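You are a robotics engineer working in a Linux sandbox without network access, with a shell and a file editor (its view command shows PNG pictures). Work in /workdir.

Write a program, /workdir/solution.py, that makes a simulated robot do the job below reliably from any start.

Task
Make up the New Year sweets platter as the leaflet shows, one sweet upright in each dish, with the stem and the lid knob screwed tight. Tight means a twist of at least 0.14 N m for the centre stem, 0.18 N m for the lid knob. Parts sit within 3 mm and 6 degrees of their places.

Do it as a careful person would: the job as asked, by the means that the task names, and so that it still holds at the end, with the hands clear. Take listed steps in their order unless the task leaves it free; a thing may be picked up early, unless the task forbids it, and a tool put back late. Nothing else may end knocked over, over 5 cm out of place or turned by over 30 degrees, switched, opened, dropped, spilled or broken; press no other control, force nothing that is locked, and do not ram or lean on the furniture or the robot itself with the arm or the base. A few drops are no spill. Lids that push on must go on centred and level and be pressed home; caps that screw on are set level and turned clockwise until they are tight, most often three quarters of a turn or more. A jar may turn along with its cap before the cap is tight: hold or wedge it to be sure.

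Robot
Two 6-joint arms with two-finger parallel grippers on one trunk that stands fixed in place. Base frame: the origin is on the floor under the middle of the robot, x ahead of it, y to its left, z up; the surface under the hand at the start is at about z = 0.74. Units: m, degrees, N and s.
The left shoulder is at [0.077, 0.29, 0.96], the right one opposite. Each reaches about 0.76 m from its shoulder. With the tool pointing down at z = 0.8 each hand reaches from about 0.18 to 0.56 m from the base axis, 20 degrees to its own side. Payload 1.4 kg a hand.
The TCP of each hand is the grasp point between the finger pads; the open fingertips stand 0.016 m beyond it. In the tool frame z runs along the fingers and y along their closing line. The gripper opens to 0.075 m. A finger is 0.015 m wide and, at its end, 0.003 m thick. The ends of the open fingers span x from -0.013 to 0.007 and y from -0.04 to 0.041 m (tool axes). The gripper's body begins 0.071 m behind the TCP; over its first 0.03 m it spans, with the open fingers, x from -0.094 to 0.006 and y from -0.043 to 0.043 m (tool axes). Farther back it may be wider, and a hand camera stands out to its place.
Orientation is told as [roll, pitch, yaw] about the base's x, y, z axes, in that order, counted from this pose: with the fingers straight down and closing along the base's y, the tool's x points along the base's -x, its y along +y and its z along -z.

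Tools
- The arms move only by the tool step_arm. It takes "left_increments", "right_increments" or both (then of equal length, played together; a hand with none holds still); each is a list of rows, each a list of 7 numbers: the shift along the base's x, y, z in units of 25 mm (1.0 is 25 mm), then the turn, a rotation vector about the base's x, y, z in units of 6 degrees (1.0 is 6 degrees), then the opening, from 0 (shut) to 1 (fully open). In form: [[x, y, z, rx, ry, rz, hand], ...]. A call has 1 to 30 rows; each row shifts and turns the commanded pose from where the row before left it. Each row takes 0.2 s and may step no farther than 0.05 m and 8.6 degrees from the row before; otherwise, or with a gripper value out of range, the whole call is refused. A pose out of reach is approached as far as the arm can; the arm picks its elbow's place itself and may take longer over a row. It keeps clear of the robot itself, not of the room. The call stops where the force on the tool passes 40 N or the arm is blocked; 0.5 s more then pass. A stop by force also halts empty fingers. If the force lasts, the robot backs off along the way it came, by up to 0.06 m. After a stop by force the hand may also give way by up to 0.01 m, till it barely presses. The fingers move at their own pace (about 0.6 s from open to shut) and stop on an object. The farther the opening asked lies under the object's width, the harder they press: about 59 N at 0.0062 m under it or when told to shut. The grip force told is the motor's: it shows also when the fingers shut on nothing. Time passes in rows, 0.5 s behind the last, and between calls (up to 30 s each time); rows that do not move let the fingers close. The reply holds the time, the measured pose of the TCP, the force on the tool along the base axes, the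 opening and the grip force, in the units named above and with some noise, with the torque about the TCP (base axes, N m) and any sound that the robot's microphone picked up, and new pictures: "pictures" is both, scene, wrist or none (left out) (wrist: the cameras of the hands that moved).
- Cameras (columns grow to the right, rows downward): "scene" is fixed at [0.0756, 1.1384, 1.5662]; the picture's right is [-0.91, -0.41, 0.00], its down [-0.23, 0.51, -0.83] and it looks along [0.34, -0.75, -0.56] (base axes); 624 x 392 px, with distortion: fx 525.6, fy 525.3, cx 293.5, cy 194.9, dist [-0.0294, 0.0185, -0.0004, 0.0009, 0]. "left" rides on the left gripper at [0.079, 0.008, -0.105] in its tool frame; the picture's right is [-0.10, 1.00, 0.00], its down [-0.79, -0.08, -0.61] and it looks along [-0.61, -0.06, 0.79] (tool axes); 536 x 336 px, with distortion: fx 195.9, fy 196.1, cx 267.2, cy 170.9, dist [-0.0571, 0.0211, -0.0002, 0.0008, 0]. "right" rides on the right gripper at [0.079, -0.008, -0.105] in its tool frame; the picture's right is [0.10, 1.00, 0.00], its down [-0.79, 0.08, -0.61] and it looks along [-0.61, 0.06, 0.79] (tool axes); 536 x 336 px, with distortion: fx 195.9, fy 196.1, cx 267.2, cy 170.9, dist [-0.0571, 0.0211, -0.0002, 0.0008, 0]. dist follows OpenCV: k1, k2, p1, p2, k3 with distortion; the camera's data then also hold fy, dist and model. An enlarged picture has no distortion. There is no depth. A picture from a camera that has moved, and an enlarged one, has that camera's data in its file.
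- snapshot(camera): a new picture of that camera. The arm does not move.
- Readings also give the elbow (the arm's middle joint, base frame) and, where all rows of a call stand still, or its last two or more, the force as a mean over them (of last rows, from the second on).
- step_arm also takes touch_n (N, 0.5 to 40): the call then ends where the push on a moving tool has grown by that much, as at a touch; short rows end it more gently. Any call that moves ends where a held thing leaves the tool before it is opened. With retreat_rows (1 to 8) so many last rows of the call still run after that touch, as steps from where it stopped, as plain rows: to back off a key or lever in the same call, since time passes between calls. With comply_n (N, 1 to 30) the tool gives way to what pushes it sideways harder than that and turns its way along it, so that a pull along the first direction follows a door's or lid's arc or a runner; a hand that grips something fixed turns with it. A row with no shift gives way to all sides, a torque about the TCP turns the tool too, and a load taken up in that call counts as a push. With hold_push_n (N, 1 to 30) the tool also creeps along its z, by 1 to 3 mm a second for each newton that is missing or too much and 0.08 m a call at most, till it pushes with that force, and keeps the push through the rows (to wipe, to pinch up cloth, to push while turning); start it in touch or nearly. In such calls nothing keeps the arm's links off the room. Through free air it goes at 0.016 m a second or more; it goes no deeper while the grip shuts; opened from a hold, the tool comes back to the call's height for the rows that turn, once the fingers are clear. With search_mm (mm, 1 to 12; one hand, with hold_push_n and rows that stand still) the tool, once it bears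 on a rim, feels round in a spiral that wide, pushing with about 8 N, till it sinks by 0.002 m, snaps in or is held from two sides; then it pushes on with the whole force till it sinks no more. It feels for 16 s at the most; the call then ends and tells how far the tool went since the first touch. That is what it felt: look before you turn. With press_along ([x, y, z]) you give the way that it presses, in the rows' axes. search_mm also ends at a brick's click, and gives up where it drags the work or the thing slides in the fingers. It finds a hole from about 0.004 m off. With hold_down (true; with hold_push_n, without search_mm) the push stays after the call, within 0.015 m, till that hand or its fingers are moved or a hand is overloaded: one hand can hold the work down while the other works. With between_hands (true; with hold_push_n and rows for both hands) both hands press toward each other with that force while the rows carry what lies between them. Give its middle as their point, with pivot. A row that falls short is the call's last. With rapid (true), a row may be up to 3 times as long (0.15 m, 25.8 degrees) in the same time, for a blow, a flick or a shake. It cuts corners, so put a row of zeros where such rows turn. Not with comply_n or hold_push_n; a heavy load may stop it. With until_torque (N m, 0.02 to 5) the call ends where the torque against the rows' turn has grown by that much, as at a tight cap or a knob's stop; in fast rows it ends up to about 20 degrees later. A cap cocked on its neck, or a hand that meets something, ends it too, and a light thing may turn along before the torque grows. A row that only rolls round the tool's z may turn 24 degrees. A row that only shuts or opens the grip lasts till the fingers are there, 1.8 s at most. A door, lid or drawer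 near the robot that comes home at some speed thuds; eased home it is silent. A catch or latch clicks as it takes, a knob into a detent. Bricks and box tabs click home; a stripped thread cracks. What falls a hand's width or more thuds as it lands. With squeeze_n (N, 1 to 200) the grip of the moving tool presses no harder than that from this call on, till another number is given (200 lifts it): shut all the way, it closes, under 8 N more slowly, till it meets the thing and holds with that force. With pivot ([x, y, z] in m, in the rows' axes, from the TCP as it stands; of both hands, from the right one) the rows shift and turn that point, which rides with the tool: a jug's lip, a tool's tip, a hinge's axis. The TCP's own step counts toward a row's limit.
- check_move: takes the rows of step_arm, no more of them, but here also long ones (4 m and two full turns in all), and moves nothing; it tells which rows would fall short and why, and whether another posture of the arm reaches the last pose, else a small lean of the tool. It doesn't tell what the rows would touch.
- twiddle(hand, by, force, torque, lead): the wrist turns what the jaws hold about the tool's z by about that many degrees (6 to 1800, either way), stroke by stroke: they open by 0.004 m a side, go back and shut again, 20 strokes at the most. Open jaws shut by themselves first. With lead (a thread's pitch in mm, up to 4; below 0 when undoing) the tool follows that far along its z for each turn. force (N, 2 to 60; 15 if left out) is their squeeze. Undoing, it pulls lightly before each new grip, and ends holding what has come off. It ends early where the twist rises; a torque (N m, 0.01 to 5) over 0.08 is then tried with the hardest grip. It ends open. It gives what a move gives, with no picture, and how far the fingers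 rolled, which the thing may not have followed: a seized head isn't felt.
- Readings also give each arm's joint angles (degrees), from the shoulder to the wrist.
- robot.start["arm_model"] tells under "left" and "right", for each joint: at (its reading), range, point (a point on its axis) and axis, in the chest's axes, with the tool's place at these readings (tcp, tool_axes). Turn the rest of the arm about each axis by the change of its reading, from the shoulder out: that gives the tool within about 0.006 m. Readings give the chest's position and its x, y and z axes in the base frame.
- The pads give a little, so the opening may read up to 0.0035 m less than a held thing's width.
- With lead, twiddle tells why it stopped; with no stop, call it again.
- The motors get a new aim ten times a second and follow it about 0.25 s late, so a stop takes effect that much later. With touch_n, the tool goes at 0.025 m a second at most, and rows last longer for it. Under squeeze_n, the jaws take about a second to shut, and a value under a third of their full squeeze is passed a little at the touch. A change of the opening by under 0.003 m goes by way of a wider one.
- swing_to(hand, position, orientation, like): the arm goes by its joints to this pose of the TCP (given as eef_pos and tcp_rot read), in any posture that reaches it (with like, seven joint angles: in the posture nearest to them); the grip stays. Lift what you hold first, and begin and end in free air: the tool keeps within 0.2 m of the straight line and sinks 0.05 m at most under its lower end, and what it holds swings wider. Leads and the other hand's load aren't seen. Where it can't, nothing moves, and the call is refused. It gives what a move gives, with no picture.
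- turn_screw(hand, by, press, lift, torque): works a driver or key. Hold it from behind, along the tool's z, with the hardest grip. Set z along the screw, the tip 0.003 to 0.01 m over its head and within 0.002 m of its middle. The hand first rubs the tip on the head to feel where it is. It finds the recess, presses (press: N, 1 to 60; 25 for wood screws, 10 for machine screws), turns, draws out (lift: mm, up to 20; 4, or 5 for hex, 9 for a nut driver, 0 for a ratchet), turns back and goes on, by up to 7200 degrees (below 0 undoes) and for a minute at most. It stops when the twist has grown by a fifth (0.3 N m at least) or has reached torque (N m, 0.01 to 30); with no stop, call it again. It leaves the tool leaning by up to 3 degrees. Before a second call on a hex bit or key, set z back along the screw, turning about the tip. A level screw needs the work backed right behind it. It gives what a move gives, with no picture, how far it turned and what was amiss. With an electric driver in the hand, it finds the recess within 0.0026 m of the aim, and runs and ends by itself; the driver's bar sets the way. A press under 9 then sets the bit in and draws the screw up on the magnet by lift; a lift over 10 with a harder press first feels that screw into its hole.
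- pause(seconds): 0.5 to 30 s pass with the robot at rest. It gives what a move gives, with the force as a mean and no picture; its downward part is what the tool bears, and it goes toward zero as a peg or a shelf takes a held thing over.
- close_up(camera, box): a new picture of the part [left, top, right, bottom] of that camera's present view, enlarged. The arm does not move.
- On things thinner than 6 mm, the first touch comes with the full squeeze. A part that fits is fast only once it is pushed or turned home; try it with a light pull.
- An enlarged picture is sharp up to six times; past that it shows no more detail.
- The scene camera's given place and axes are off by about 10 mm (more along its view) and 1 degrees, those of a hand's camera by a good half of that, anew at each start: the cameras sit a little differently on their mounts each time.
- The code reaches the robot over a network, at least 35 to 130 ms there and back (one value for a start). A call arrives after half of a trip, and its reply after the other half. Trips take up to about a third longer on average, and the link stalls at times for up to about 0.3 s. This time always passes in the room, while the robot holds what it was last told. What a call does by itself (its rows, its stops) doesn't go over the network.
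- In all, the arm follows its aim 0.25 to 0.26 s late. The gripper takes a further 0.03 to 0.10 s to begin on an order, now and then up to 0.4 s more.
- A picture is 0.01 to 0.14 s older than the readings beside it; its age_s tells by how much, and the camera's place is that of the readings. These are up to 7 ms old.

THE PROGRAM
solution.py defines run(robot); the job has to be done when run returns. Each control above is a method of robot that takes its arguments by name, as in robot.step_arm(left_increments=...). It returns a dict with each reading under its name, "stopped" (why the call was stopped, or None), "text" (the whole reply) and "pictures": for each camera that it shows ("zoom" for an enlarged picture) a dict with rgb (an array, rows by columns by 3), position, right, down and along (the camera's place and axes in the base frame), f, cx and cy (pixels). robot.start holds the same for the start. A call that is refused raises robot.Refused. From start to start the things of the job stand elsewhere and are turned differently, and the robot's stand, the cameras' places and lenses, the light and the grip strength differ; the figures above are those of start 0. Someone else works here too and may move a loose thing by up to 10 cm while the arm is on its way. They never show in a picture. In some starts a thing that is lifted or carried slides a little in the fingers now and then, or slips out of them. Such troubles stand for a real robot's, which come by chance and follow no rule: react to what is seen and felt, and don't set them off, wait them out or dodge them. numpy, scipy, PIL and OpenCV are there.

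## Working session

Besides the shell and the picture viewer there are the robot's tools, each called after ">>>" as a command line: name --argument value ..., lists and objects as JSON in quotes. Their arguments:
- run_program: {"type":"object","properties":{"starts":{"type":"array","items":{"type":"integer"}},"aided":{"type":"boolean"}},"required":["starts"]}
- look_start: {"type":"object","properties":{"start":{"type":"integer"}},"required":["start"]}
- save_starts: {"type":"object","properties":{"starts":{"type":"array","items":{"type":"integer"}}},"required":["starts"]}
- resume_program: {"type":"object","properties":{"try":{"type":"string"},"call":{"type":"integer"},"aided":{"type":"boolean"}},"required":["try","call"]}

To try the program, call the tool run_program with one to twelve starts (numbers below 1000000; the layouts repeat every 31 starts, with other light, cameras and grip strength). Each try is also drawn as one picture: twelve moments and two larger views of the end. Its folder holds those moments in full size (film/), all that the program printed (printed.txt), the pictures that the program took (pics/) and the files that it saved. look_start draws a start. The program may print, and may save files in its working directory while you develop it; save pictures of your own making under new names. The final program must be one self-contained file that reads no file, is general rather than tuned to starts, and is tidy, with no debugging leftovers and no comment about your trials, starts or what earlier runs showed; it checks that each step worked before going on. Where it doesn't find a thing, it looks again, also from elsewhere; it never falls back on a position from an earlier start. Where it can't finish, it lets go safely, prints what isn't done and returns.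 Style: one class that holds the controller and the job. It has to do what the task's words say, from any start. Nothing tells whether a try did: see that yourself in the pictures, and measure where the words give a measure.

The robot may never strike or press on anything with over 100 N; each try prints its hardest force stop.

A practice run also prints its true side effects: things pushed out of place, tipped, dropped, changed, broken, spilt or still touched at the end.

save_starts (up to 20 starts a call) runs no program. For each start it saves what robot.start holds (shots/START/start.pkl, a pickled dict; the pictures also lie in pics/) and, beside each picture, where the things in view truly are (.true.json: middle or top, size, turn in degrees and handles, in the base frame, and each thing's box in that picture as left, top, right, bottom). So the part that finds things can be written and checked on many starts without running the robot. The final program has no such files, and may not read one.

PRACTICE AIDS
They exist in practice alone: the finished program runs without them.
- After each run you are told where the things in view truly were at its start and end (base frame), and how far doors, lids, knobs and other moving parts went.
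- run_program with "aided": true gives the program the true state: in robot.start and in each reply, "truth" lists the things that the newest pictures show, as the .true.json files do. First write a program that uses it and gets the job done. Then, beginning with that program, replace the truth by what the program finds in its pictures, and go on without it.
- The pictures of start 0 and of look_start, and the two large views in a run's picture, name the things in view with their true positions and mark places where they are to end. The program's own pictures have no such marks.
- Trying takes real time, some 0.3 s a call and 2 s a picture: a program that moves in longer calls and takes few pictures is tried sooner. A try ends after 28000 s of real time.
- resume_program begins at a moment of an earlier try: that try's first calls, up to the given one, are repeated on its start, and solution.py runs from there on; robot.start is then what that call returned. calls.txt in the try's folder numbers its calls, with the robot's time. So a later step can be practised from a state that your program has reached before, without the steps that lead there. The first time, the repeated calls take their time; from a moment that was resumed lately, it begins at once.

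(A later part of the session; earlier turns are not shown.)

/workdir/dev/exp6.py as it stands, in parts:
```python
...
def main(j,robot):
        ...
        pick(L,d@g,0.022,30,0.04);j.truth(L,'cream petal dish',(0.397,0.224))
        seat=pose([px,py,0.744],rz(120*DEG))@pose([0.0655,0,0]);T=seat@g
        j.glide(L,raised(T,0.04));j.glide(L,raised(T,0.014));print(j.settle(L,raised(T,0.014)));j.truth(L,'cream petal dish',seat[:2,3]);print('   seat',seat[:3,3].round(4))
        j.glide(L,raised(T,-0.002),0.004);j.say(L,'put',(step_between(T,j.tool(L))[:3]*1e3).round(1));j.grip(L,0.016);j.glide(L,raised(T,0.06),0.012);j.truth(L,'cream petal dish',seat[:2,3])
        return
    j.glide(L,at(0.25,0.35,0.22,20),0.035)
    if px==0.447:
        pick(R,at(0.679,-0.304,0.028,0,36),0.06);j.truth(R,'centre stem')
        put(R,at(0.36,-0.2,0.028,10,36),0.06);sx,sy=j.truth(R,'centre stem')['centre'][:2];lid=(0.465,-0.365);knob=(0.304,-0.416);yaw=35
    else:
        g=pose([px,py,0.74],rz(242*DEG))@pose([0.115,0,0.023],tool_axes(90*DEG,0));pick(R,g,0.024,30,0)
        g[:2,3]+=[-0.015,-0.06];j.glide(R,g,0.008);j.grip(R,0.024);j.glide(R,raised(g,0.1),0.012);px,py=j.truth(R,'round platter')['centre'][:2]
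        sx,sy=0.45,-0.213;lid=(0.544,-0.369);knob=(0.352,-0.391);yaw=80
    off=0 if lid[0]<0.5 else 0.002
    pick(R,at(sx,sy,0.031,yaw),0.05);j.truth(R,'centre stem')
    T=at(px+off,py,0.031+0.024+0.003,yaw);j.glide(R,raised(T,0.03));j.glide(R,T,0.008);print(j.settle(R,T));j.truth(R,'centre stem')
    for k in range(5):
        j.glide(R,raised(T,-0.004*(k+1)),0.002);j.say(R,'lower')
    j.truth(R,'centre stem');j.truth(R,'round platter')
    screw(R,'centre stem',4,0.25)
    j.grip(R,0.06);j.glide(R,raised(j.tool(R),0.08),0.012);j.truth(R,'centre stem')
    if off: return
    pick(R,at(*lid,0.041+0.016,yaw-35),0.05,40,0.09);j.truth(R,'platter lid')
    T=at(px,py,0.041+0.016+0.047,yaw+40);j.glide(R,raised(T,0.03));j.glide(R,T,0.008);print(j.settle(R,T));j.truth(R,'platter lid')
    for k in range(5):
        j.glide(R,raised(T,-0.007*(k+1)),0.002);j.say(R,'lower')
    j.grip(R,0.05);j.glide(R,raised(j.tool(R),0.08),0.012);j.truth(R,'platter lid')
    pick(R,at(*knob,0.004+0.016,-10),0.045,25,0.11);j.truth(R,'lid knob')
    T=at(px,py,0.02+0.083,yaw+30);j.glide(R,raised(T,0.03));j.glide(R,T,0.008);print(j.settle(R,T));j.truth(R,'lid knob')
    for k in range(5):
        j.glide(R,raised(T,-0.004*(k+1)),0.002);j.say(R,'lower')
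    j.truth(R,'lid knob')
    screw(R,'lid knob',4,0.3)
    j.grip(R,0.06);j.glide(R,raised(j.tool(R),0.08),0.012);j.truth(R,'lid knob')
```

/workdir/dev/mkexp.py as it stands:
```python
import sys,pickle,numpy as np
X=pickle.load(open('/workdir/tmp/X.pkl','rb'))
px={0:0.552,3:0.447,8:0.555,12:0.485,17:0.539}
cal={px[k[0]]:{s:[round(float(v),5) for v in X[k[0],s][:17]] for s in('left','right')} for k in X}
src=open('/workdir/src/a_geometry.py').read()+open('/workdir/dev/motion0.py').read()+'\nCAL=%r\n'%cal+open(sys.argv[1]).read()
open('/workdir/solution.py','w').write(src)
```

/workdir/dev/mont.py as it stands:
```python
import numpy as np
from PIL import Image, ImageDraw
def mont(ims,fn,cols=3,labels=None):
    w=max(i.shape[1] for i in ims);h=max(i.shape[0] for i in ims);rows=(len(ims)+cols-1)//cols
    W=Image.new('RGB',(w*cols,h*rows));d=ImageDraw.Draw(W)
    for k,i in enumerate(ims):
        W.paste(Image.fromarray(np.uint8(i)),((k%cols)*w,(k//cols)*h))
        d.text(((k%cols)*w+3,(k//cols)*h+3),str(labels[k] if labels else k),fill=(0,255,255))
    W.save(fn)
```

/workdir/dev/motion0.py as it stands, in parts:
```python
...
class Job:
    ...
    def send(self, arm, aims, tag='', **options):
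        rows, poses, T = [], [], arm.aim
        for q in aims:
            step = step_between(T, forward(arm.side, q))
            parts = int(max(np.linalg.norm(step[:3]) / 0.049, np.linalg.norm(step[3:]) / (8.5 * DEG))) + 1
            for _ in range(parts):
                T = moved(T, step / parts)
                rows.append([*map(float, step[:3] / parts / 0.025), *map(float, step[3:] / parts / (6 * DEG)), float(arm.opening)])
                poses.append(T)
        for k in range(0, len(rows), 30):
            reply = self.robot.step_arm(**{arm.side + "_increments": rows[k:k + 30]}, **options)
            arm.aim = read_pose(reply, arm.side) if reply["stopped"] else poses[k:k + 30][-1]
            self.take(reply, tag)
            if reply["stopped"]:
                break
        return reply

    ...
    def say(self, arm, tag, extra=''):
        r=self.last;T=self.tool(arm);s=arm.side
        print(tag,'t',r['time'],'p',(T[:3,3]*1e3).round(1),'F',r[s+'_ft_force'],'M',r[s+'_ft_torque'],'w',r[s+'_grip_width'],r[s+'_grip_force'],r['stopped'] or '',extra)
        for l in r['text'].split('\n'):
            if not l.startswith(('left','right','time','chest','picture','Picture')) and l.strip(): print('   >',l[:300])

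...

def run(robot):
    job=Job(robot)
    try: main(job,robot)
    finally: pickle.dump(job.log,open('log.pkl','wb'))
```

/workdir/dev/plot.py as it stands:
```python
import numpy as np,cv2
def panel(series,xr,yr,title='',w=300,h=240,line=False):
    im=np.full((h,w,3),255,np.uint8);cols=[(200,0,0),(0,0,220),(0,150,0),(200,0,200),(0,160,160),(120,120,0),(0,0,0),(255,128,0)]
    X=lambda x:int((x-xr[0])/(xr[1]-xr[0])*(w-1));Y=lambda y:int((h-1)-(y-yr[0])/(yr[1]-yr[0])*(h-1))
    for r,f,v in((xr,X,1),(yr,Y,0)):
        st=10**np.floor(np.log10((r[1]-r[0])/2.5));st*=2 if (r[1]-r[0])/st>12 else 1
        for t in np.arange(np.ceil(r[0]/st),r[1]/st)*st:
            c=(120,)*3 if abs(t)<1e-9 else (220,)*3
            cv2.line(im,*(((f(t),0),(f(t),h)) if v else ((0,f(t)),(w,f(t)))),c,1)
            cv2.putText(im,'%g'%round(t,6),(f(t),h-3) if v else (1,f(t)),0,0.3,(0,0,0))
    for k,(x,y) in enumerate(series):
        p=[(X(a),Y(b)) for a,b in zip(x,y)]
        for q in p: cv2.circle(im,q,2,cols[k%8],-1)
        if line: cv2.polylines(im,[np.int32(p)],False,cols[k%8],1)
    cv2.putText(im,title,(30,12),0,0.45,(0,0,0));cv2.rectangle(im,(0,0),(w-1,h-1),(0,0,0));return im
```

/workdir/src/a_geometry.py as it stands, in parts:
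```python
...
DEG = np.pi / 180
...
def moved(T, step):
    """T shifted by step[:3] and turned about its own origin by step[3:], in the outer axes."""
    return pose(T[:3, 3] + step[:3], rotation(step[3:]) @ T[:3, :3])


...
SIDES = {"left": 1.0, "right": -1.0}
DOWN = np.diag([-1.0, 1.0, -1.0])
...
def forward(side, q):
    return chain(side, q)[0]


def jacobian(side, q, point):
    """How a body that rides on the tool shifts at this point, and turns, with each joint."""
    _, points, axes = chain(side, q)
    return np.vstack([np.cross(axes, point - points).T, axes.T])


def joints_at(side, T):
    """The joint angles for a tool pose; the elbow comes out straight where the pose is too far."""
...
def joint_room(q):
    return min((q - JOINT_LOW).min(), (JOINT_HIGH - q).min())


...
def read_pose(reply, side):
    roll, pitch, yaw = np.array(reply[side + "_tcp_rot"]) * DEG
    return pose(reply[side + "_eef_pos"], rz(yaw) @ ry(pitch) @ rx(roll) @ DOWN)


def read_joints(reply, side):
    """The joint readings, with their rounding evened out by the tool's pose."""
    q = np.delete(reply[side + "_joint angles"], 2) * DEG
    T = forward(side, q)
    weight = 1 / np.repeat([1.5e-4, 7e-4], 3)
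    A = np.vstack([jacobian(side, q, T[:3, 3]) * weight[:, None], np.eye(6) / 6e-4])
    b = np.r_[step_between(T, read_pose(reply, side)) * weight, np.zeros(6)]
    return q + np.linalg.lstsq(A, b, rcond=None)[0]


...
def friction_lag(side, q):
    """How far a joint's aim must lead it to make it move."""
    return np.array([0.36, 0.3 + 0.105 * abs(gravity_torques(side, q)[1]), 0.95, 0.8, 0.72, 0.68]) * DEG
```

>>> run_program --starts '[0,3,12]' --aided true

```text
start 0: the program crashed; ended at 0 s after 0 calls; force stops 0; side effects: none; picture: runs/011_start0/film.png
truly, at the start (base frame, m): round platter middle [0.552, 0.022, 0.752], turned -90.0 degrees; cream petal dish middle [0.397, 0.224, 0.752], turned -10.0 degrees; jelly cup middle [0.394, 0.09, 0.756], turned -176.0 degrees; green petal dish middle [0.388, 0.342, 0.752], turned 10.0 degrees; chocolate ingot middle [0.438, -0.137, 0.755], turned 2.0 degrees; cream petal dish middle [0.522, 0.235, 0.752], turned 85.0 degrees; jelly cup middle [0.366, -0.064, 0.756], turned -170.0 degrees; green petal dish middle [0.514, 0.495, 0.752], turned -90.0 degrees; chocolate ingot middle [0.366, -0.405, 0.755], turned 99.0 degrees; cream petal dish middle [0.643, 0.217, 0.752], turned 102.0 degrees; jelly cup middle [0.38, -0.201, 0.756], turned 128.0 degrees; green petal dish middle [0.723, 0.384, 0.752], turned 88.0 degrees; chocolate ingot middle [0.399, -0.292, 0.755], turned 160.0 degrees; platter lid middle [0.634, -0.367, 0.766], turned -165.0 degrees; centre stem middle [0.63, -0.159, 0.774], turned -93.0 degrees; lid knob middle [0.394, -0.468, 0.753], turned -107.0 degrees
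truly, at the end (base frame, m): round platter middle [0.552, 0.022, 0.752], turned -90.0 degrees; cream petal dish middle [0.397, 0.224, 0.752], turned -10.0 degrees; jelly cup middle [0.394, 0.09, 0.756], turned -176.0 degrees; green petal dish middle [0.388, 0.342, 0.752], turned 10.0 degrees; chocolate ingot middle [0.438, -0.137, 0.755], turned 2.0 degrees; cream petal dish middle [0.522, 0.235, 0.752], turned 85.0 degrees; jelly cup middle [0.366, -0.064, 0.756], turned -170.0 degrees; green petal dish middle [0.514, 0.495, 0.752], turned -90.0 degrees; chocolate ingot middle [0.366, -0.405, 0.755], turned 99.0 degrees; cream petal dish middle [0.643, 0.217, 0.752], turned 102.0 degrees; jelly cup middle [0.38, -0.201, 0.756], turned 128.0 degrees; green petal dish middle [0.723, 0.384, 0.752], turned 88.0 degrees; chocolate ingot middle [0.399, -0.292, 0.755], turned 160.0 degrees; platter lid middle [0.634, -0.367, 0.766], turned -165.0 degrees; centre stem middle [0.63, -0.159, 0.774], turned -93.0 degrees; lid knob middle [0.394, -0.468, 0.753], turned -107.0 degrees
Traceback (most recent call last):
  File "solution.py", line 293, in run
    job=Job(robot)
  File "solution.py", line 209, in __init__
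    errors=np.zeros(17), mount=inverse(T) @ camera_pose(robot.start["pictures"][side]))
                                            ^^^^^^^^^^^
NameError: name 'camera_pose' is not defined

start 3: the program crashed; ended at 0 s after 0 calls; force stops 0; side effects: none; picture: runs/011_start3/film.png
truly, at the start (base frame, m): round platter middle [0.447, -0.031, 0.752], turned -91.0 degrees; cream petal dish middle [0.302, 0.204, 0.752], turned 179.0 degrees; jelly cup middle [0.261, 0.049, 0.756], turned -29.0 degrees; green petal dish middle [0.285, 0.341, 0.752], turned 166.0 degrees; chocolate ingot middle [0.248, -0.042, 0.755], turned -91.0 degrees; cream petal dish middle [0.447, 0.21, 0.752], turned 90.0 degrees; jelly cup middle [0.261, -0.178, 0.756], turned -152.0 degrees; green petal dish middle [0.418, 0.355, 0.752], turned 90.0 degrees; chocolate ingot middle [0.333, -0.544, 0.755], turned -76.0 degrees; cream petal dish middle [0.555, 0.175, 0.752], turned 90.0 degrees; jelly cup middle [0.28, -0.272, 0.756], turned -127.0 degrees; green petal dish middle [0.575, 0.365, 0.752], turned 139.0 degrees; chocolate ingot middle [0.294, -0.358, 0.755], turned 21.0 degrees; platter lid middle [0.465, -0.365, 0.766], turned -90.0 degrees; centre stem middle [0.679, -0.304, 0.774], turned 123.0 degrees; lid knob middle [0.304, -0.416, 0.753], turned 174.0 degrees
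truly, at the end (base frame, m): round platter middle [0.447, -0.031, 0.752], turned -91.0 degrees; cream petal dish middle [0.302, 0.204, 0.752], turned 179.0 degrees; jelly cup middle [0.261, 0.049, 0.756], turned -29.0 degrees; green petal dish middle [0.285, 0.341, 0.752], turned 166.0 degrees; chocolate ingot middle [0.248, -0.042, 0.755], turned -91.0 degrees; cream petal dish middle [0.447, 0.21, 0.752], turned 90.0 degrees; jelly cup middle [0.261, -0.178, 0.756], turned -152.0 degrees; green petal dish middle [0.418, 0.355, 0.752], turned 90.0 degrees; chocolate ingot middle [0.333, -0.544, 0.755], turned -76.0 degrees; cream petal dish middle [0.555, 0.175, 0.752], turned 90.0 degrees; jelly cup middle [0.28, -0.272, 0.756], turned -127.0 degrees; green petal dish middle [0.575, 0.365, 0.752], turned 139.0 degrees; chocolate ingot middle [0.294, -0.358, 0.755], turned 21.0 degrees; platter lid middle [0.465, -0.365, 0.766], turned -90.0 degrees; centre stem middle [0.679, -0.304, 0.774], turned 123.0 degrees; lid knob middle [0.304, -0.416, 0.753], turned 174.0 degrees
Traceback (most recent call last):
  File "solution.py", line 293, in run
    job=Job(robot)
  File "solution.py", line 209, in __init__
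    errors=np.zeros(17), mount=inverse(T) @ camera_pose(robot.start["pictures"][side]))
                                            ^^^^^^^^^^^
NameError: name 'camera_pose' is not defined

start 12: the program crashed; ended at 0 s after 0 calls; force stops 0; side effects: none; picture: runs/011_start12/film.png
truly, at the start (base frame, m): round platter middle [0.485, 0.024, 0.752], turned -88.0 degrees; cream petal dish middle [0.304, 0.271, 0.752], turned -80.0 degrees; jelly cup middle [0.307, 0.114, 0.756], turned -2.0 degrees; green petal dish middle [0.358, 0.44, 0.752], turned -178.0 degrees; chocolate ingot middle [0.313, -0.137, 0.755], turned -73.0 degrees; cream petal dish middle [0.457, 0.231, 0.752], turned -69.0 degrees; jelly cup middle [0.32, 0.017, 0.756], turned 3.0 degrees; green petal dish middle [0.509, 0.395, 0.752], turned -103.0 degrees; chocolate ingot middle [0.515, -0.175, 0.755], turned -122.0 degrees; cream petal dish middle [0.605, 0.225, 0.752], turned 90.0 degrees; jelly cup middle [0.294, -0.251, 0.756], turned 59.0 degrees; green petal dish middle [0.7, 0.416, 0.752], turned 86.0 degrees; chocolate ingot middle [0.276, -0.327, 0.755], turned 118.0 degrees; platter lid middle [0.544, -0.369, 0.766], turned -2.0 degrees; centre stem middle [0.45, -0.213, 0.774], turned -143.0 degrees; lid knob middle [0.352, -0.391, 0.753], turned 128.0 degrees
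truly, at the end (base frame, m): round platter middle [0.485, 0.024, 0.752], turned -88.0 degrees; cream petal dish middle [0.304, 0.271, 0.752], turned -80.0 degrees; jelly cup middle [0.307, 0.114, 0.756], turned -2.0 degrees; green petal dish middle [0.358, 0.44, 0.752], turned -178.0 degrees; chocolate ingot middle [0.313, -0.137, 0.755], turned -73.0 degrees; cream petal dish middle [0.457, 0.231, 0.752], turned -69.0 degrees; jelly cup middle [0.32, 0.017, 0.756], turned 3.0 degrees; green petal dish middle [0.509, 0.395, 0.752], turned -103.0 degrees; chocolate ingot middle [0.515, -0.175, 0.755], turned -122.0 degrees; cream petal dish middle [0.605, 0.225, 0.752], turned 90.0 degrees; jelly cup middle [0.294, -0.251, 0.756], turned 59.0 degrees; green petal dish middle [0.7, 0.416, 0.752], turned 86.0 degrees; chocolate ingot middle [0.276, -0.327, 0.755], turned 118.0 degrees; platter lid middle [0.544, -0.369, 0.766], turned -2.0 degrees; centre stem middle [0.45, -0.213, 0.774], turned -143.0 degrees; lid knob middle [0.352, -0.391, 0.753], turned 128.0 degrees
Traceback (most recent call last):
  File "solution.py", line 293, in run
    job=Job(robot)
  File "solution.py", line 209, in __init__
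    errors=np.zeros(17), mount=inverse(T) @ camera_pose(robot.start["pictures"][side]))
                                            ^^^^^^^^^^^
NameError: name 'camera_pose' is not defined
```

```bash
cd /workdir && cat > dev/mock0.py <<'EOF'
import sys;sys.path.insert(0,'/workdir/dev')
from lib import *
import runpy,json,io,contextlib
from scipy.spatial.transform import Rotation as Rot
class Robot:
    class Refused(Exception): pass
    def __init__(s,st):
        s.start=pickle.load(open(f'/workdir/shots/{st}/start.pkl','rb'));s.start['truth']=pickle.load(open(f'/workdir/runs/009_start{st}/log.pkl','rb'))[0]['r']['truth']
        s.T={h:read_pose(s.start,h) for h in SIDES};s.w={h:.075 for h in SIDES};s.t=0
    def reply(s):
        r=dict(s.start,time=round(s.t,1),stopped=None,text='')
        for h in SIDES:
            q=joints_at(h,s.T[h])
            if joint_room(q)<-0.02: print('LIMIT',h,(q/DEG).round(0),s.T[h][:3,3],file=sys.stderr)
            r[h+'_eef_pos']=s.T[h][:3,3].round(4);r[h+'_tcp_rot']=Rot.from_matrix(s.T[h][:3,:3]@DOWN).as_euler('xyz',degrees=True).round(1);r[h+'_joint angles']=np.insert(q/DEG,2,0).round(1);r[h+'_grip_width']=s.w[h]
        return r
    def step_arm(s,**k):
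        for h in SIDES:
            for row in k.get(h+'_increments',[]):
                assert np.linalg.norm(row[:3])<=2 and np.linalg.norm(row[3:6])<=8.6/6 and 0<=row[6]<=1,row
                s.T[h]=moved(s.T[h],np.r_[np.array(row[:3])*.025,np.array(row[3:6])*6*DEG]);s.w[h]=row[6]*.075;s.t+=.2
        json.dumps(k);s.t+=.6;return s.reply()
    def __getattr__(s,n): return lambda **k:(json.dumps(k),s.reply())[1]
os.chdir('/tmp')
for st in map(int,sys.argv[1:]):
    r=Robot(st)
    with contextlib.redirect_stdout(io.StringIO()): runpy.run_path('/workdir/solution.py')['run'](r)
    print(st,'ok',round(r.t))
EOF
sed -i "s#open('/workdir/src/a_geometry.py').read()+#''.join(open('/workdir/src/'+f).read() for f in ('a_geometry.py','b_shapes.py','c_vision.py'))+#" dev/mkexp.py
sed -i "s#^def run(robot):#def run(robot):\n    import sys;sys.stdout=open('out.txt','w') if not hasattr(sys.stdout,'getvalue') else sys.stdout#" dev/motion0.py
python3 dev/mkexp.py dev/exp6.py && python3 dev/mock0.py 0 3 12 2>&1 | uniq | tail -30
```

```text
LIMIT right [  2.  79.  14.  86.  91. -35.] [ 0.556  -0.3082  0.8184]
LIMIT right [  2.  82.  14.  83.  91. -35.] [ 0.5611 -0.308   0.787 ]
LIMIT right [  2.  85.  14.  80.  91. -35.] [ 0.5637 -0.3079  0.7629]
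LIMIT right [  2.  80.  14.  85.  91. -35.] [ 0.5574 -0.3082  0.8106]
LIMIT right [ 38.  68.  16.  95.  91. -29.] [ 0.4444 -0.0308  0.9031]
LIMIT right [ 41.  78.  14.  85.  89. -39.] [0.4563 0.0133 0.8225]
LIMIT right [ 41.  81.  14.  82.  89. -39.] [0.4598 0.0167 0.7951]
LIMIT right [ 41.  82.  14.  81.  89. -39.] [0.4602 0.0171 0.7914]
LIMIT right [ 41.  82.  14.  81.  89. -39.] [0.4606 0.0175 0.7877]
LIMIT right [ 41.  82.  14.  80.  89. -39.] [0.461  0.0178 0.7839]
LIMIT right [ 41.  83.  14.  80.  89. -39.] [0.4613 0.0182 0.7802]
LIMIT right [ 41.  83.  14.  79.  89. -39.] [0.4616 0.0185 0.7764]
LIMIT right [ 41.  83.  14.  80.  89. -39.] [0.4617 0.0185 0.7765]
LIMIT right [ 41.  75.  14.  88.  89. -39.] [0.4524 0.0071 0.8529]
0 ok 46
3 ok 152
12 ok 74
```

```bash
cd /workdir && sed -i 's/T=at(px,py,0.02+0.083,yaw+30);j.glide(R,raised(T,0.03))/T=at(px,py,0.02+0.083,100);j.glide(R,raised(T,0.012))/; s/T=at(px,py,0.041+0.016+0.047,yaw+40);j.glide(R,raised(T,0.03))/T=at(px,py,0.041+0.016+0.047,100);j.glide(R,raised(T,0.012))/; s/lid=(0.465,-0.365);knob=(0.304,-0.416);yaw=35/lid=(0.465,-0.365);knob=(0.304,-0.416);yaw=70/;s/0.041+0.016,yaw-35),0.05,40,0.09/0.041+0.016,20),0.05,40,0.075/' dev/exp6.py && python3 dev/mkexp.py dev/exp6.py && python3 dev/mock0.py 3 2>&1 | uniq | tail
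```

```text
LIMIT right [  4.  79.  14.  86.  91. -69.] [ 0.5763 -0.3093  0.8221]
LIMIT right [  4.  82.  14.  83.  91. -69.] [ 0.5818 -0.3089  0.7898]
LIMIT right [  4.  85.  14.  80.  91. -69.] [ 0.5845 -0.3088  0.7649]
LIMIT right [  4.  85.  14.  80.  91. -68.] [ 0.5846 -0.3088  0.7648]
LIMIT right [  4.  85.  14.  80.  91. -68.] [ 0.5846 -0.3088  0.7647]
LIMIT right [  4.  79.  14.  86.  91. -69.] [ 0.5778 -0.3092  0.8141]
3 ok 150
```

>>> run_program --starts '[0,3,12]' --aided true

```text
start 0: the program ran to its end; ended at 66 s after 49 calls; force stops 0; side effects: none; picture: runs/012_start0/film.png
truly, at the start (base frame, m): round platter middle [0.552, 0.022, 0.752], turned -90.0 degrees; cream petal dish middle [0.397, 0.224, 0.752], turned -10.0 degrees; jelly cup middle [0.394, 0.09, 0.756], turned -176.0 degrees; green petal dish middle [0.388, 0.342, 0.752], turned 10.0 degrees; chocolate ingot middle [0.438, -0.137, 0.755], turned 2.0 degrees; cream petal dish middle [0.522, 0.235, 0.752], turned 85.0 degrees; jelly cup middle [0.366, -0.064, 0.756], turned -170.0 degrees; green petal dish middle [0.514, 0.495, 0.752], turned -90.0 degrees; chocolate ingot middle [0.366, -0.405, 0.755], turned 99.0 degrees; cream petal dish middle [0.643, 0.217, 0.752], turned 102.0 degrees; jelly cup middle [0.38, -0.201, 0.756], turned 128.0 degrees; green petal dish middle [0.723, 0.384, 0.752], turned 88.0 degrees; chocolate ingot middle [0.399, -0.292, 0.755], turned 160.0 degrees; platter lid middle [0.634, -0.367, 0.766], turned -165.0 degrees; centre stem middle [0.63, -0.159, 0.774], turned -93.0 degrees; lid knob middle [0.394, -0.468, 0.753], turned -107.0 degrees
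truly, at the end (base frame, m): round platter middle [0.484, 0.02, 0.752], turned -91.0 degrees; cream petal dish middle [0.451, 0.078, 0.758], turned 29.0 degrees; jelly cup middle [0.373, 0.098, 0.756], turned 164.0 degrees; green petal dish middle [0.388, 0.342, 0.752], turned 10.0 degrees; chocolate ingot middle [0.438, -0.137, 0.755], turned 2.0 degrees; cream petal dish middle [0.522, 0.235, 0.752], turned 85.0 degrees; jelly cup middle [0.366, -0.064, 0.756], turned -170.0 degrees; green petal dish middle [0.514, 0.495, 0.752], turned -90.0 degrees; chocolate ingot middle [0.366, -0.405, 0.755], turned 99.0 degrees; cream petal dish middle [0.643, 0.217, 0.752], turned 102.0 degrees; jelly cup middle [0.38, -0.201, 0.756], turned 128.0 degrees; green petal dish middle [0.723, 0.384, 0.752], turned 88.0 degrees; chocolate ingot middle [0.399, -0.292, 0.755], turned 160.0 degrees; platter lid middle [0.634, -0.367, 0.766], turned -165.0 degrees; centre stem middle [0.63, -0.159, 0.774], turned -93.0 degrees; lid knob middle [0.394, -0.468, 0.753], turned -107.0 degrees

start 3: the program ran to its end; ended at 190 s after 110 calls; force stops 0; side effects: none; picture: runs/012_start3/film.png
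truly, at the start (base frame, m): round platter middle [0.447, -0.031, 0.752], turned -91.0 degrees; cream petal dish middle [0.302, 0.204, 0.752], turned 179.0 degrees; jelly cup middle [0.261, 0.049, 0.756], turned -29.0 degrees; green petal dish middle [0.285, 0.341, 0.752], turned 166.0 degrees; chocolate ingot middle [0.248, -0.042, 0.755], turned -91.0 degrees; cream petal dish middle [0.447, 0.21, 0.752], turned 90.0 degrees; jelly cup middle [0.261, -0.178, 0.756], turned -152.0 degrees; green petal dish middle [0.418, 0.355, 0.752], turned 90.0 degrees; chocolate ingot middle [0.333, -0.544, 0.755], turned -76.0 degrees; cream petal dish middle [0.555, 0.175, 0.752], turned 90.0 degrees; jelly cup middle [0.28, -0.272, 0.756], turned -127.0 degrees; green petal dish middle [0.575, 0.365, 0.752], turned 139.0 degrees; chocolate ingot middle [0.294, -0.358, 0.755], turned 21.0 degrees; platter lid middle [0.465, -0.365, 0.766], turned -90.0 degrees; centre stem middle [0.679, -0.304, 0.774], turned 123.0 degrees; lid knob middle [0.304, -0.416, 0.753], turned 174.0 degrees
truly, at the end (base frame, m): round platter middle [0.447, -0.031, 0.752], turned -91.0 degrees; cream petal dish middle [0.302, 0.204, 0.752], turned 179.0 degrees; jelly cup middle [0.261, 0.049, 0.756], turned -29.0 degrees; green petal dish middle [0.285, 0.341, 0.752], turned 166.0 degrees; chocolate ingot middle [0.248, -0.042, 0.755], turned -91.0 degrees; cream petal dish middle [0.447, 0.21, 0.752], turned 90.0 degrees; jelly cup middle [0.261, -0.178, 0.756], turned -152.0 degrees; green petal dish middle [0.418, 0.355, 0.752], turned 90.0 degrees; chocolate ingot middle [0.333, -0.544, 0.755], turned -76.0 degrees; cream petal dish middle [0.555, 0.175, 0.752], turned 90.0 degrees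; jelly cup middle [0.28, -0.272, 0.756], turned -127.0 degrees; green petal dish middle [0.575, 0.365, 0.752], turned 139.0 degrees; chocolate ingot middle [0.294, -0.358, 0.755], turned 21.0 degrees; platter lid middle [0.446, -0.03, 0.782], turned -12.0 degrees; centre stem middle [0.477, -0.075, 0.759], turned 41.0 degrees; lid knob middle [0.238, -0.373, 0.753], turned -172.0 degrees

start 12: the program ran to its end; ended at 108 s after 57 calls; force stops 0; side effects: none; picture: runs/012_start12/film.png
truly, at the start (base frame, m): round platter middle [0.485, 0.024, 0.752], turned -88.0 degrees; cream petal dish middle [0.304, 0.271, 0.752], turned -80.0 degrees; jelly cup middle [0.307, 0.114, 0.756], turned -2.0 degrees; green petal dish middle [0.358, 0.44, 0.752], turned -178.0 degrees; chocolate ingot middle [0.313, -0.137, 0.755], turned -73.0 degrees; cream petal dish middle [0.457, 0.231, 0.752], turned -69.0 degrees; jelly cup middle [0.32, 0.017, 0.756], turned 3.0 degrees; green petal dish middle [0.509, 0.395, 0.752], turned -103.0 degrees; chocolate ingot middle [0.515, -0.175, 0.755], turned -122.0 degrees; cream petal dish middle [0.605, 0.225, 0.752], turned 90.0 degrees; jelly cup middle [0.294, -0.251, 0.756], turned 59.0 degrees; green petal dish middle [0.7, 0.416, 0.752], turned 86.0 degrees; chocolate ingot middle [0.276, -0.327, 0.755], turned 118.0 degrees; platter lid middle [0.544, -0.369, 0.766], turned -2.0 degrees; centre stem middle [0.45, -0.213, 0.774], turned -143.0 degrees; lid knob middle [0.352, -0.391, 0.753], turned 128.0 degrees
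truly, at the end (base frame, m): round platter middle [0.472, -0.031, 0.752], turned -88.0 degrees; cream petal dish middle [0.304, 0.271, 0.752], turned -80.0 degrees; jelly cup middle [0.307, 0.114, 0.756], turned -2.0 degrees; green petal dish middle [0.358, 0.44, 0.752], turned -178.0 degrees; chocolate ingot middle [0.313, -0.137, 0.755], turned -73.0 degrees; cream petal dish middle [0.457, 0.231, 0.752], turned -69.0 degrees; jelly cup middle [0.32, 0.017, 0.756], turned 3.0 degrees; green petal dish middle [0.509, 0.395, 0.752], turned -103.0 degrees; chocolate ingot middle [0.515, -0.175, 0.755], turned -122.0 degrees; cream petal dish middle [0.605, 0.225, 0.752], turned 90.0 degrees; jelly cup middle [0.294, -0.251, 0.756], turned 59.0 degrees; green petal dish middle [0.7, 0.416, 0.752], turned 86.0 degrees; chocolate ingot middle [0.276, -0.327, 0.755], turned 118.0 degrees; platter lid middle [0.544, -0.369, 0.766], turned -2.0 degrees; centre stem middle [0.472, -0.031, 0.79], turned 90.0 degrees; lid knob middle [0.352, -0.391, 0.753], turned 128.0 degrees
```

```bash
cd /workdir && for s in 0 12 3; do echo == $s; cut -c1-260 runs/012_start$s/out.txt | grep -v "round platter \[0.447"; done
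```

```text
== 0
down t 17.9 p [435.4  24.6 763.5] F [0.4, 0.0, 1.7] M [0.02, -0.02, -0.02] w 0.0241 0.2  (8, array([-1.6,  2.6,  0.5]))
shut t 20.2 p [438.6  23.7 763.3] F [0.2, -0.9, -0.4] M [0.24, 0.14, 0.06] w 0.0098 31.5  
dragged t 23.4 p [370.   23.1 762.4] F [4.0, -1.9, -1.0] M [0.0, 0.27, 0.0] w 0.0098 31.9  
   truth round platter [0.484, 0.02, 0.752] -91.0 0 [0.74, 0.764] {}
   truth round platter [0.484, 0.02, 0.752] -91.0 0 [0.74, 0.764] {}
down t 43.4 p [402.4 264.9 762.7] F [0.5, 0.8, 0.0] M [-0.01, 0.03, -0.01] w 0.0219 0.1  (8, array([-1.6,  0.9, -1.3]))
shut t 45.7 p [402.3 264.9 762.5] F [0.5, -0.1, 0.0] M [0.01, 0.0, -0.02] w 0.0036 30.8  
   truth cream petal dish [0.399, 0.225, 0.791] -9.0 1 [0.778, 0.804] {}
[[4.6, -3.0, 0.7], [-0.0, -1.2, 0.9], [0.2, -0.8, 0.9], [0.1, -0.6, 0.8], [-0.1, -0.5, 0.8], [0.0, -0.4, 0.8], [0.0, -0.4, 0.8], [0.8, -0.7, 0.7]]
   truth cream petal dish [0.452, 0.08, 0.771] 31.0 2 [0.757, 0.784] {}
   seat [0.4512 0.0767 0.744 ]
put t 62.2 p [430.7 112.4 778.5] F [-2.4, 1.4, 5.9] M [0.22, -0.25, 0.03] w 0.0036 30.5  [-0.3  0.5 10.5]
   truth cream petal dish [0.451, 0.078, 0.758] 29.0 0 [0.746, 0.77] {}
== 12
down t 17.1 p [429.7 -78.  763.4] F [-0.5, 0.8, 0.1] M [0.02, 0.02, 0.0] w 0.0237 0.0  (8, array([-1.3, -0.4,  0.4]))
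shut t 19.8 p [431.8 -75.4 763.4] F [-0.2, -0.2, 0.6] M [-0.04, 0.08, 0.02] w 0.0098 29.8  
   truth round platter [0.471, -0.031, 0.752] -88.0 0 [0.74, 0.764] {}
down t 44.6 p [ 448.4 -212.1  770.4] F [0.1, 0.9, 0.5] M [0.0, 0.0, -0.02] w 0.05 0.0  (8, array([-1.6,  0.9, -0.6]))
shut t 47.1 p [ 448.4 -212.1  770.3] F [1.2, 1.0, 0.1] M [0.01, -0.03, 0.0] w 0.0241 24.2  
   truth centre stem [0.446, -0.213, 0.832] -143.0 0 [0.798, 0.866] {}
[[6.1, 5.3, 2.0], [-0.9, -0.1, 3.4], [0.4, 0.3, 5.1], [0.1, 0.4, 4.0], [1.6, 0.8, 3.8], [1.3, 0.5, 3.1], [1.3, 0.6, 3.1], [2.0, 1.1, 3.5]]
   truth centre stem [0.47, -0.032, 0.798] -143.0 0 [0.764, 0.832] {}
lower t 65.5 p [472.9 -30.7 794.2] F [2.1, 1.5, 0.0] M [-0.03, 0.03, 0.04] w 0.0241 24.6  
lower t 67.3 p [473.  -30.7 787.5] F [-2.0, -1.8, -0.1] M [-0.04, 0.02, 0.01] w 0.0241 23.7  
lower t 68.8 p [473.6 -30.2 786.9] F [0.9, 0.0, 0.4] M [-0.03, 0.01, -0.02] w 0.0241 24.7  
lower t 70.6 p [472.6 -31.  785.3] F [-4.2, -3.1, 0.2] M [-0.05, 0.01, 0.03] w 0.0241 24.0  
lower t 72.7 p [472.9 -30.8 785. ] F [-3.6, -1.8, 2.5] M [-0.05, 0.04, 0.01] w 0.0241 24.0  
   truth centre stem [0.47, -0.031, 0.79] -143.0 0 [0.756, 0.824] {}
   truth round platter [0.47, -0.031, 0.752] -88.0 0 [0.74, 0.764] {}
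twiddle t 103.1 p [472.4 -24.9 773. ] F [4.8, 3.5, -0.2] M [0.02, -0.02, 0.06] w 0.0232 22.2 the arm has no room for the strokes 
   > fingers rolled: 143.0
   > strokes: 5
   > stopped: the arm has no room for the strokes
   truth centre stem [0.472, -0.031, 0.79] 90.0 0 [0.756, 0.824] {}
   truth round platter [0.472, -0.031, 0.752] -88.0 0 [0.74, 0.764] {}
   truth centre stem [0.472, -0.031, 0.79] 90.0 0 [0.756, 0.824] {}
== 3
down t 15.3 p [ 677.8 -305.   767.8] F [4.1, 0.0, 0.2] M [0.02, 0.06, 0.01] w 0.0602 0.0  (5, array([-1.2, -1. , -0.2]))
shut t 17.9 p [ 677.3 -305.   767.2] F [0.1, -0.5, -0.3] M [-0.02, -0.02, -0.01] w 0.0228 22.3  
   truth centre stem [0.676, -0.306, 0.827] 111.0 0 [0.793, 0.861] {}
put t 28.2 p [ 357.6 -201.1  767.6] F [-1.1, -1.0, 1.4] M [-0.01, -0.01, 0.0] w 0.0226 21.8  [-2.4 -1.1 -0.4]
   truth centre stem [0.357, -0.202, 0.774] 121.0 0 [0.74, 0.808] {}
down t 40.9 p [ 355.9 -203.3  772.9] F [-0.2, -0.3, -0.3] M [0.03, 0.04, -0.01] w 0.0498 0.2  (2, array([-1.1, -1.3,  1.9]))
shut t 43.4 p [ 355.9 -203.3  772.9] F [-0.5, -0.9, 0.2] M [0.0, -0.02, -0.01] w 0.0243 21.8  
   truth centre stem [0.358, -0.201, 0.831] 122.0 0 [0.797, 0.865] {}
[[0.6, 3.7, 1.1], [0.2, 0.9, 1.4], [-0.1, -0.1, 0.8], [-1.3, -1.1, -0.5], [0.8, 0.6, 1.7], [-0.3, -0.1, 0.7]]
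   truth centre stem [0.448, -0.029, 0.799] 122.0 0 [0.765, 0.833] {}
lower t 58.4 p [447.4 -30.8 795.4] F [4.1, 3.3, 2.6] M [0.02, -0.02, -0.01] w 0.0243 21.8  
lower t 60.2 p [447.3 -30.9 794.9] F [4.6, 3.9, 3.0] M [-0.06, 0.09, 0.0] w 0.0243 21.4  
lower t 62.5 p [447.2 -31.  794.7] F [4.0, 2.8, 4.7] M [-0.02, 0.03, 0.02] w 0.0243 21.1  
lower t 65.2 p [447.5 -31.  794.6] F [5.1, 3.9, 6.4] M [0.02, 0.06, 0.02] w 0.0243 21.6  
lower t 68.3 p [447.4 -31.1 794.1] F [0.7, 0.8, 6.0] M [-0.02, 0.06, 0.01] w 0.0243 21.6  
   truth centre stem [0.448, -0.029, 0.798] 122.0 0 [0.764, 0.832] {}
twiddle t 89.5 p [452.  -28.1 787. ] F [0.3, 1.3, 0.9] M [0.0, 0.02, -0.01] w 0.0002 33.0 the grip shut on nothing 
   > fingers rolled: 140.0
   > strokes: 2
   > stopped: the grip shut on nothing
   truth centre stem [0.477, -0.075, 0.759] 41.0 99 [0.74, 0.778] {}
   truth centre stem [0.477, -0.075, 0.759] 41.0 99 [0.74, 0.778] {}
down t 109.6 p [ 463.2 -365.1  795.1] F [2.1, -0.6, 1.0] M [-0.03, 0.0, -0.02] w 0.0497 0.2  (8, array([-1.8, -0.1, -1.9]))
shut t 112.1 p [ 463.4 -365.1  794.6] F [-0.8, 0.9, 1.0] M [-0.01, -0.02, 0.02] w 0.0277 34.8  
   truth platter lid [0.466, -0.363, 0.829] -92.0 1 [0.801, 0.858] {}
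[[1.1, 1.5, 4.4], [1.1, 1.3, 4.4], [1.4, 0.5, 4.5], [1.8, -0.1, 4.5], [1.8, -0.1, 4.5], [1.6, 0.1, 4.5], [1.6, 0.2, 4.2], [2.5, 1.1, 5.6]]
   truth platter lid [0.442, -0.031, 0.806] -12.0 1 [0.778, 0.834] {}
lower t 131.5 p [447.3 -29.7 834.5] F [2.1, 2.6, -1.2] M [-0.05, -0.03, 0.01] w 0.0278 33.4  
lower t 133.4 p [441.8 -34.4 817.5] F [-2.0, -0.8, -3.7] M [-0.02, -0.03, -0.03] w 0.0278 33.5  
lower t 135.7 p [446.7 -30.3 817.6] F [1.3, 0.7, -1.4] M [-0.04, -0.04, -0.01] w 0.0278 33.3  
lower t 137.1 p [445.5 -31.7 813.1] F [-1.8, -1.2, -0.8] M [-0.1, -0.07, 0.04] w 0.0278 33.4  
lower t 139.0 p [446.9 -31.8 811.2] F [-2.1, -1.0, 1.2] M [-0.02, -0.14, -0.01] w 0.0274 33.5  
   truth platter lid [0.446, -0.03, 0.782] -12.0 0 [0.756, 0.807] {}
down t 152.3 p [ 301.8 -414.8  758.6] F [-0.7, 0.4, -0.3] M [0.02, 0.04, -0.01] w 0.0443 0.0  (1, array([-2.2,  1.2, -1.4]))
shut t 154.8 p [ 301.6 -415.2  758.5] F [0.6, 0.4, 1.5] M [0.02, 0.03, -0.03] w 0.0 44.6  
   truth lid knob [0.238, -0.373, 0.753] -172.0 0 [0.74, 0.765] {}
[[1.1, 4.3, 3.5], [-1.2, 1.2, 3.9], [-1.1, 1.0, 3.9], [-0.1, 0.7, 3.6], [0.3, 1.0, 3.9], [0.3, 1.0, 3.9], [0.2, 0.9, 3.8], [0.0, 1.1, 3.7]]
   truth lid knob [0.238, -0.373, 0.753] -172.0 0 [0.74, 0.765] {}
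lower t 175.8 p [447.6 -31.1 837.2] F [-0.8, -0.8, 0.2] M [0.02, 0.04, 0.03] w 0.0 44.0  
lower t 177.5 p [446.9 -31.8 833.2] F [0.7, 1.1, -0.3] M [-0.02, 0.04, 0.02] w 0.0 44.6  
lower t 179.2 p [447.8 -31.  831.3] F [0.4, 0.7, 0.1] M [-0.03, 0.04, 0.04] w 0.0 44.4  
lower t 181.1 p [447.  -31.7 826.2] F [1.9, 2.0, 0.4] M [-0.01, 0.0, 0.02] w 0.0 44.4  
lower t 182.8 p [448.5 -30.4 824.1] F [0.7, 1.5, 1.8] M [-0.02, 0.05, -0.01] w 0.0 44.1  
   truth lid knob [0.238, -0.373, 0.753] -172.0 0 [0.74, 0.765] {}
twiddle t 185.1 p [448.5 -30.4 824.1] F [2.4, 1.7, 1.3] M [-0.04, 0.0, -0.05] w 0.0 43.9 the jaws are shut, and hold nothing 
   > fingers rolled: 0.0
   > strokes: 0
   > stopped: the jaws are shut, and hold nothing
   truth lid knob [0.238, -0.373, 0.753] -172.0 0 [0.74, 0.765] {}
   truth lid knob [0.238, -0.373, 0.753] -172.0 0 [0.74, 0.765] {}
```

```bash
cd /workdir
cat > tmp/u10.py <<'EOF'
import sys;sys.path.insert(0,'dev')
from lib import *
from plot import panel
K=[]
for st in (0,3,12):
    L=pickle.load(open(f'runs/012_start{st}/log.pkl','rb'))
    for a,b in zip(L,L[1:]):
        if b['tag']=='kick':
            s=max(SIDES,key=lambda s:abs(b['arms'][s]['aim']-a['arms'][s]['aim']).max());q0=a['arms'][s]['q'];dq=b['arms'][s]['q']-q0
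            K.append((b['change'],b['kick'],dq,friction_lag(s,q0),q0))
            if st==3 and 112<b['r']['time']<131 or st==0 and b['r']['time']<18: print(st,(q0/DEG).round(0),(b['change']/DEG).round(2),(dq/DEG).round(2))
K=np.array(K)/DEG
mont([panel([(K[:,0,j],K[:,2,j])],(-1,1),(-1,1),'j%d'%(j+1),w=330,h=330) for j in range(6)],'tmp/a.png',3)
EOF
python3 tmp/u10.py
```

```text
0 [ 40.  58.  62.  60.  85. -47.] [ 0.13 -0.22 -0.21 -0.35 -0.29 -0.06] [ 0.1  -0.07 -0.03 -0.88 -0.37 -0.08]
0 [ 40.  58.  61.  59.  85. -47.] [ 0.06 -0.24 -0.17  0.43  0.11  0.  ] [ 0.07 -0.07  0.03  0.52  0.1   0.02]
0 [ 40.  58.  62.  59.  85. -47.] [ 0.03 -0.23 -0.19  0.09  0.19 -0.03] [-0.06 -0.02  0.1  -0.11  0.2  -0.02]
0 [ 40.  58.  62.  59.  85. -47.] [ 0.05 -0.25 -0.21  0.01  0.11 -0.03] [ 0.04  0.02 -0.09 -0.    0.1   0.02]
0 [ 40.  58.  62.  59.  85. -47.] [ 0.05 -0.24 -0.21  0.02  0.05 -0.02] [-0.   -0.08 -0.   -0.1  -0.    0.  ]
0 [ 40.  58.  62.  59.  85. -47.] [ 0.05 -0.23 -0.19  0.09  0.05 -0.01] [-0.   -0.09  0.    0.    0.03  0.  ]
0 [ 40.  58.  62.  59.  85. -47.] [ 0.05 -0.19 -0.15  0.09  0.02 -0.01] [-0.04 -0.12  0.3  -0.18 -0.01 -0.01]
0 [ 40.  58.  62.  59.  85. -47.] [ 0.05 -0.19 -0.16  0.06  0.02 -0.02] [ 0.05 -0.   -0.01 -0.02 -0.03  0.02]
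3 [ 40.  56.  54.  70.  90. -62.] [ 0.15 -0.32 -0.27  0.09  0.28 -0.12] [ 0.02 -0.01 -0.01  0.   -0.01 -0.09]
3 [ 40.  56.  54.  70.  90. -62.] [ 0.13 -0.32 -0.27  0.1   0.3  -0.06] [ 0.1   0.01  0.02 -0.06  0.   -0.  ]
3 [ 40.  56.  54.  70.  90. -62.] [ 0.08 -0.32 -0.27  0.14  0.4  -0.04] [ 0.09 -0.01 -0.01 -0.02  0.07  0.04]
3 [ 40.  56.  54.  69.  90. -62.] [ 0.03 -0.32 -0.26  0.16  0.5  -0.03] [-0.06  0.    0.01  0.01  0.03 -0.03]
3 [ 40.  56.  54.  70.  90. -62.] [ 0.03 -0.32 -0.26  0.16  0.5  -0.03] [-0.16  0.   -0.01  0.    0.16  0.01]
3 [ 40.  56.  54.  70.  91. -62.] [ 0.03 -0.31 -0.26  0.15  0.42 -0.02] [ 0.06  0.01 -0.11  0.17  0.04  0.04]
3 [ 40.  56.  54.  70.  91. -62.] [ 0.03 -0.3  -0.25  0.12  0.38 -0.02] [-0.01  0.01  0.41 -0.19 -0.01 -0.06]
3 [ 40.  56.  54.  70.  91. -62.] [ 0.05 -0.4  -0.35 -0.01  0.43 -0.03] [-0.09 -0.01  0.49 -0.31  0.02  0.  ]
```

View /workdir/tmp/a.png

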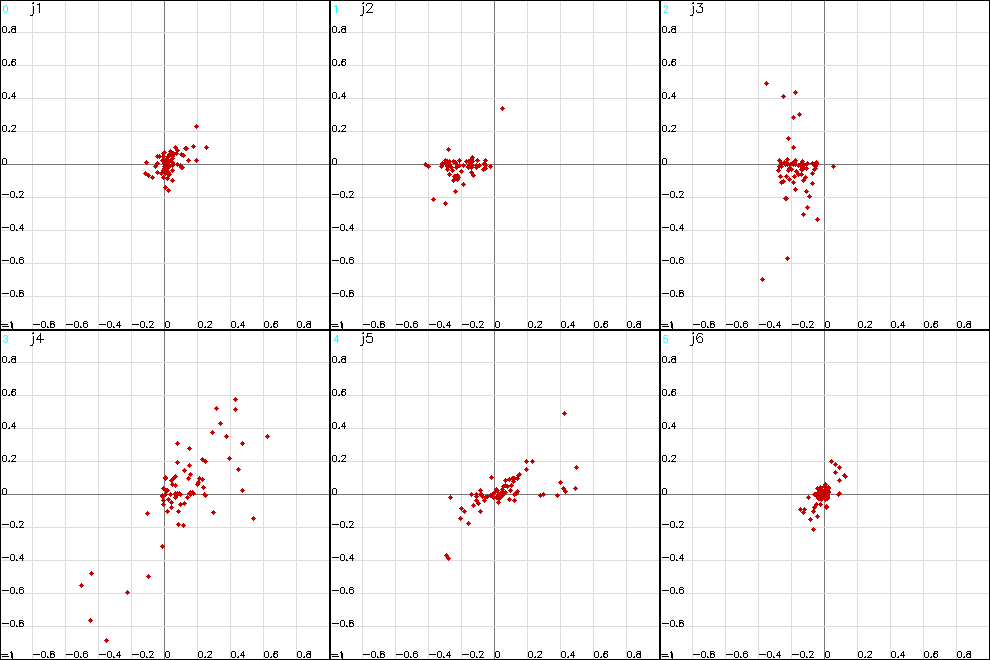

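```bash
cd /workdir && cat > tmp/u11.py <<'EOF'
import sys;sys.path.insert(0,'dev')
from lib import *
for st in (0,3,8,12,17):
    L=pickle.load(open(f'runs/009_start{st}/log.pkl','rb'))
    for side in SIDES:
        A=[];B=[]
        for e in L:
            if e['tag']=='view' and side in e['r']['pictures']:
                r=e['r'];q=read_joints(r,side);J=jacobian(side,q,forward(side,q)[:3,3])
                A.append(joints_at(side,e['cmd'][side])-q);B.append(-J.T@np.r_[r[side+'_ft_force'],r[side+'_ft_torque']])
        A=np.array(A);B=np.array(B);P=np.array([np.polyfit(A[:,j],B[:,j],1) for j in range(6)])
        print(st,side[0],P[:,0].round(1),P[:,1].round(2),np.std(B-A*P[:,0],0).round(2))
EOF
python3 tmp/u11.py
cat > tmp/u12.py <<'EOF'
import sys;sys.path.insert(0,'dev')
from lib import *
L=pickle.load(open('runs/005_start3/log.pkl','rb'))
mont([cv2.resize(L[i]['r']['pictures']['zoom']['rgb'],None,fx=1.5,fy=1.5,interpolation=cv2.INTER_CUBIC) for i in (29,31)],'tmp/a.png',2)
EOF
python3 tmp/u12.py
```

```text
0 l [ 34.8 -24.3  94.5 -31.6  -0.7   3. ] [ 0.04 -0.31 -0.11 -0.31 -0.01  0.01] [0.29 0.53 0.64 1.18 0.13 0.15]
0 r [ 31.8 -26.3  91.6 -29.2  -3.5   2.8] [-0.07 -0.21 -0.29 -0.25  0.   -0.01] [0.38 0.44 0.48 1.08 0.16 0.13]
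3 l [ 29.8 -19.9  75.7 -38.9   1.5   5.7] [ 0.04 -0.1   0.45  0.12  0.01 -0.01] [0.28 0.49 0.63 0.75 0.17 0.14]
3 r [ 20.1 -16.2  88.5 -21.9  -0.2   7.6] [ 0.08 -0.05  0.26 -0.   -0.03  0.02] [0.32 0.53 0.47 0.96 0.17 0.13]
8 l [ 28.9 -17.1  72.8 -40.    2.2   7.4] [ 0.03 -0.15  0.09 -0.31  0.   -0.03] [0.3  0.59 0.94 0.99 0.14 0.15]
8 r [ 14.4 -26.4  95.3 -28.3   0.2   2.9] [-0.01 -0.26 -0.05 -0.38  0.01 -0.  ] [0.39 0.44 0.6  1.12 0.15 0.13]
12 l [ 28.8 -22.8  81.2 -30.    2.8   5.1] [-0.04 -0.16  0.22 -0.13  0.03  0.02] [0.32 0.5  0.51 1.03 0.14 0.15]
12 r [ 39.9 -20.5  87.6 -44.2   1.5   6.9] [-0.1  -0.11  0.04 -0.26  0.05 -0.03] [0.33 0.36 0.58 0.93 0.13 0.12]
17 l [ 39.6 -20.5  80.2 -29.9  -1.    5.5] [-0.17 -0.22 -0.09 -0.34  0.03  0.02] [0.37 0.54 0.7  1.15 0.14 0.15]
17 r [ 23.  -22.8  68.1 -25.5   5.2   3.8] [-0.12 -0.34 -0.45 -0.39  0.02 -0.05] [0.35 0.49 1.04 1.05 0.14 0.12]
```

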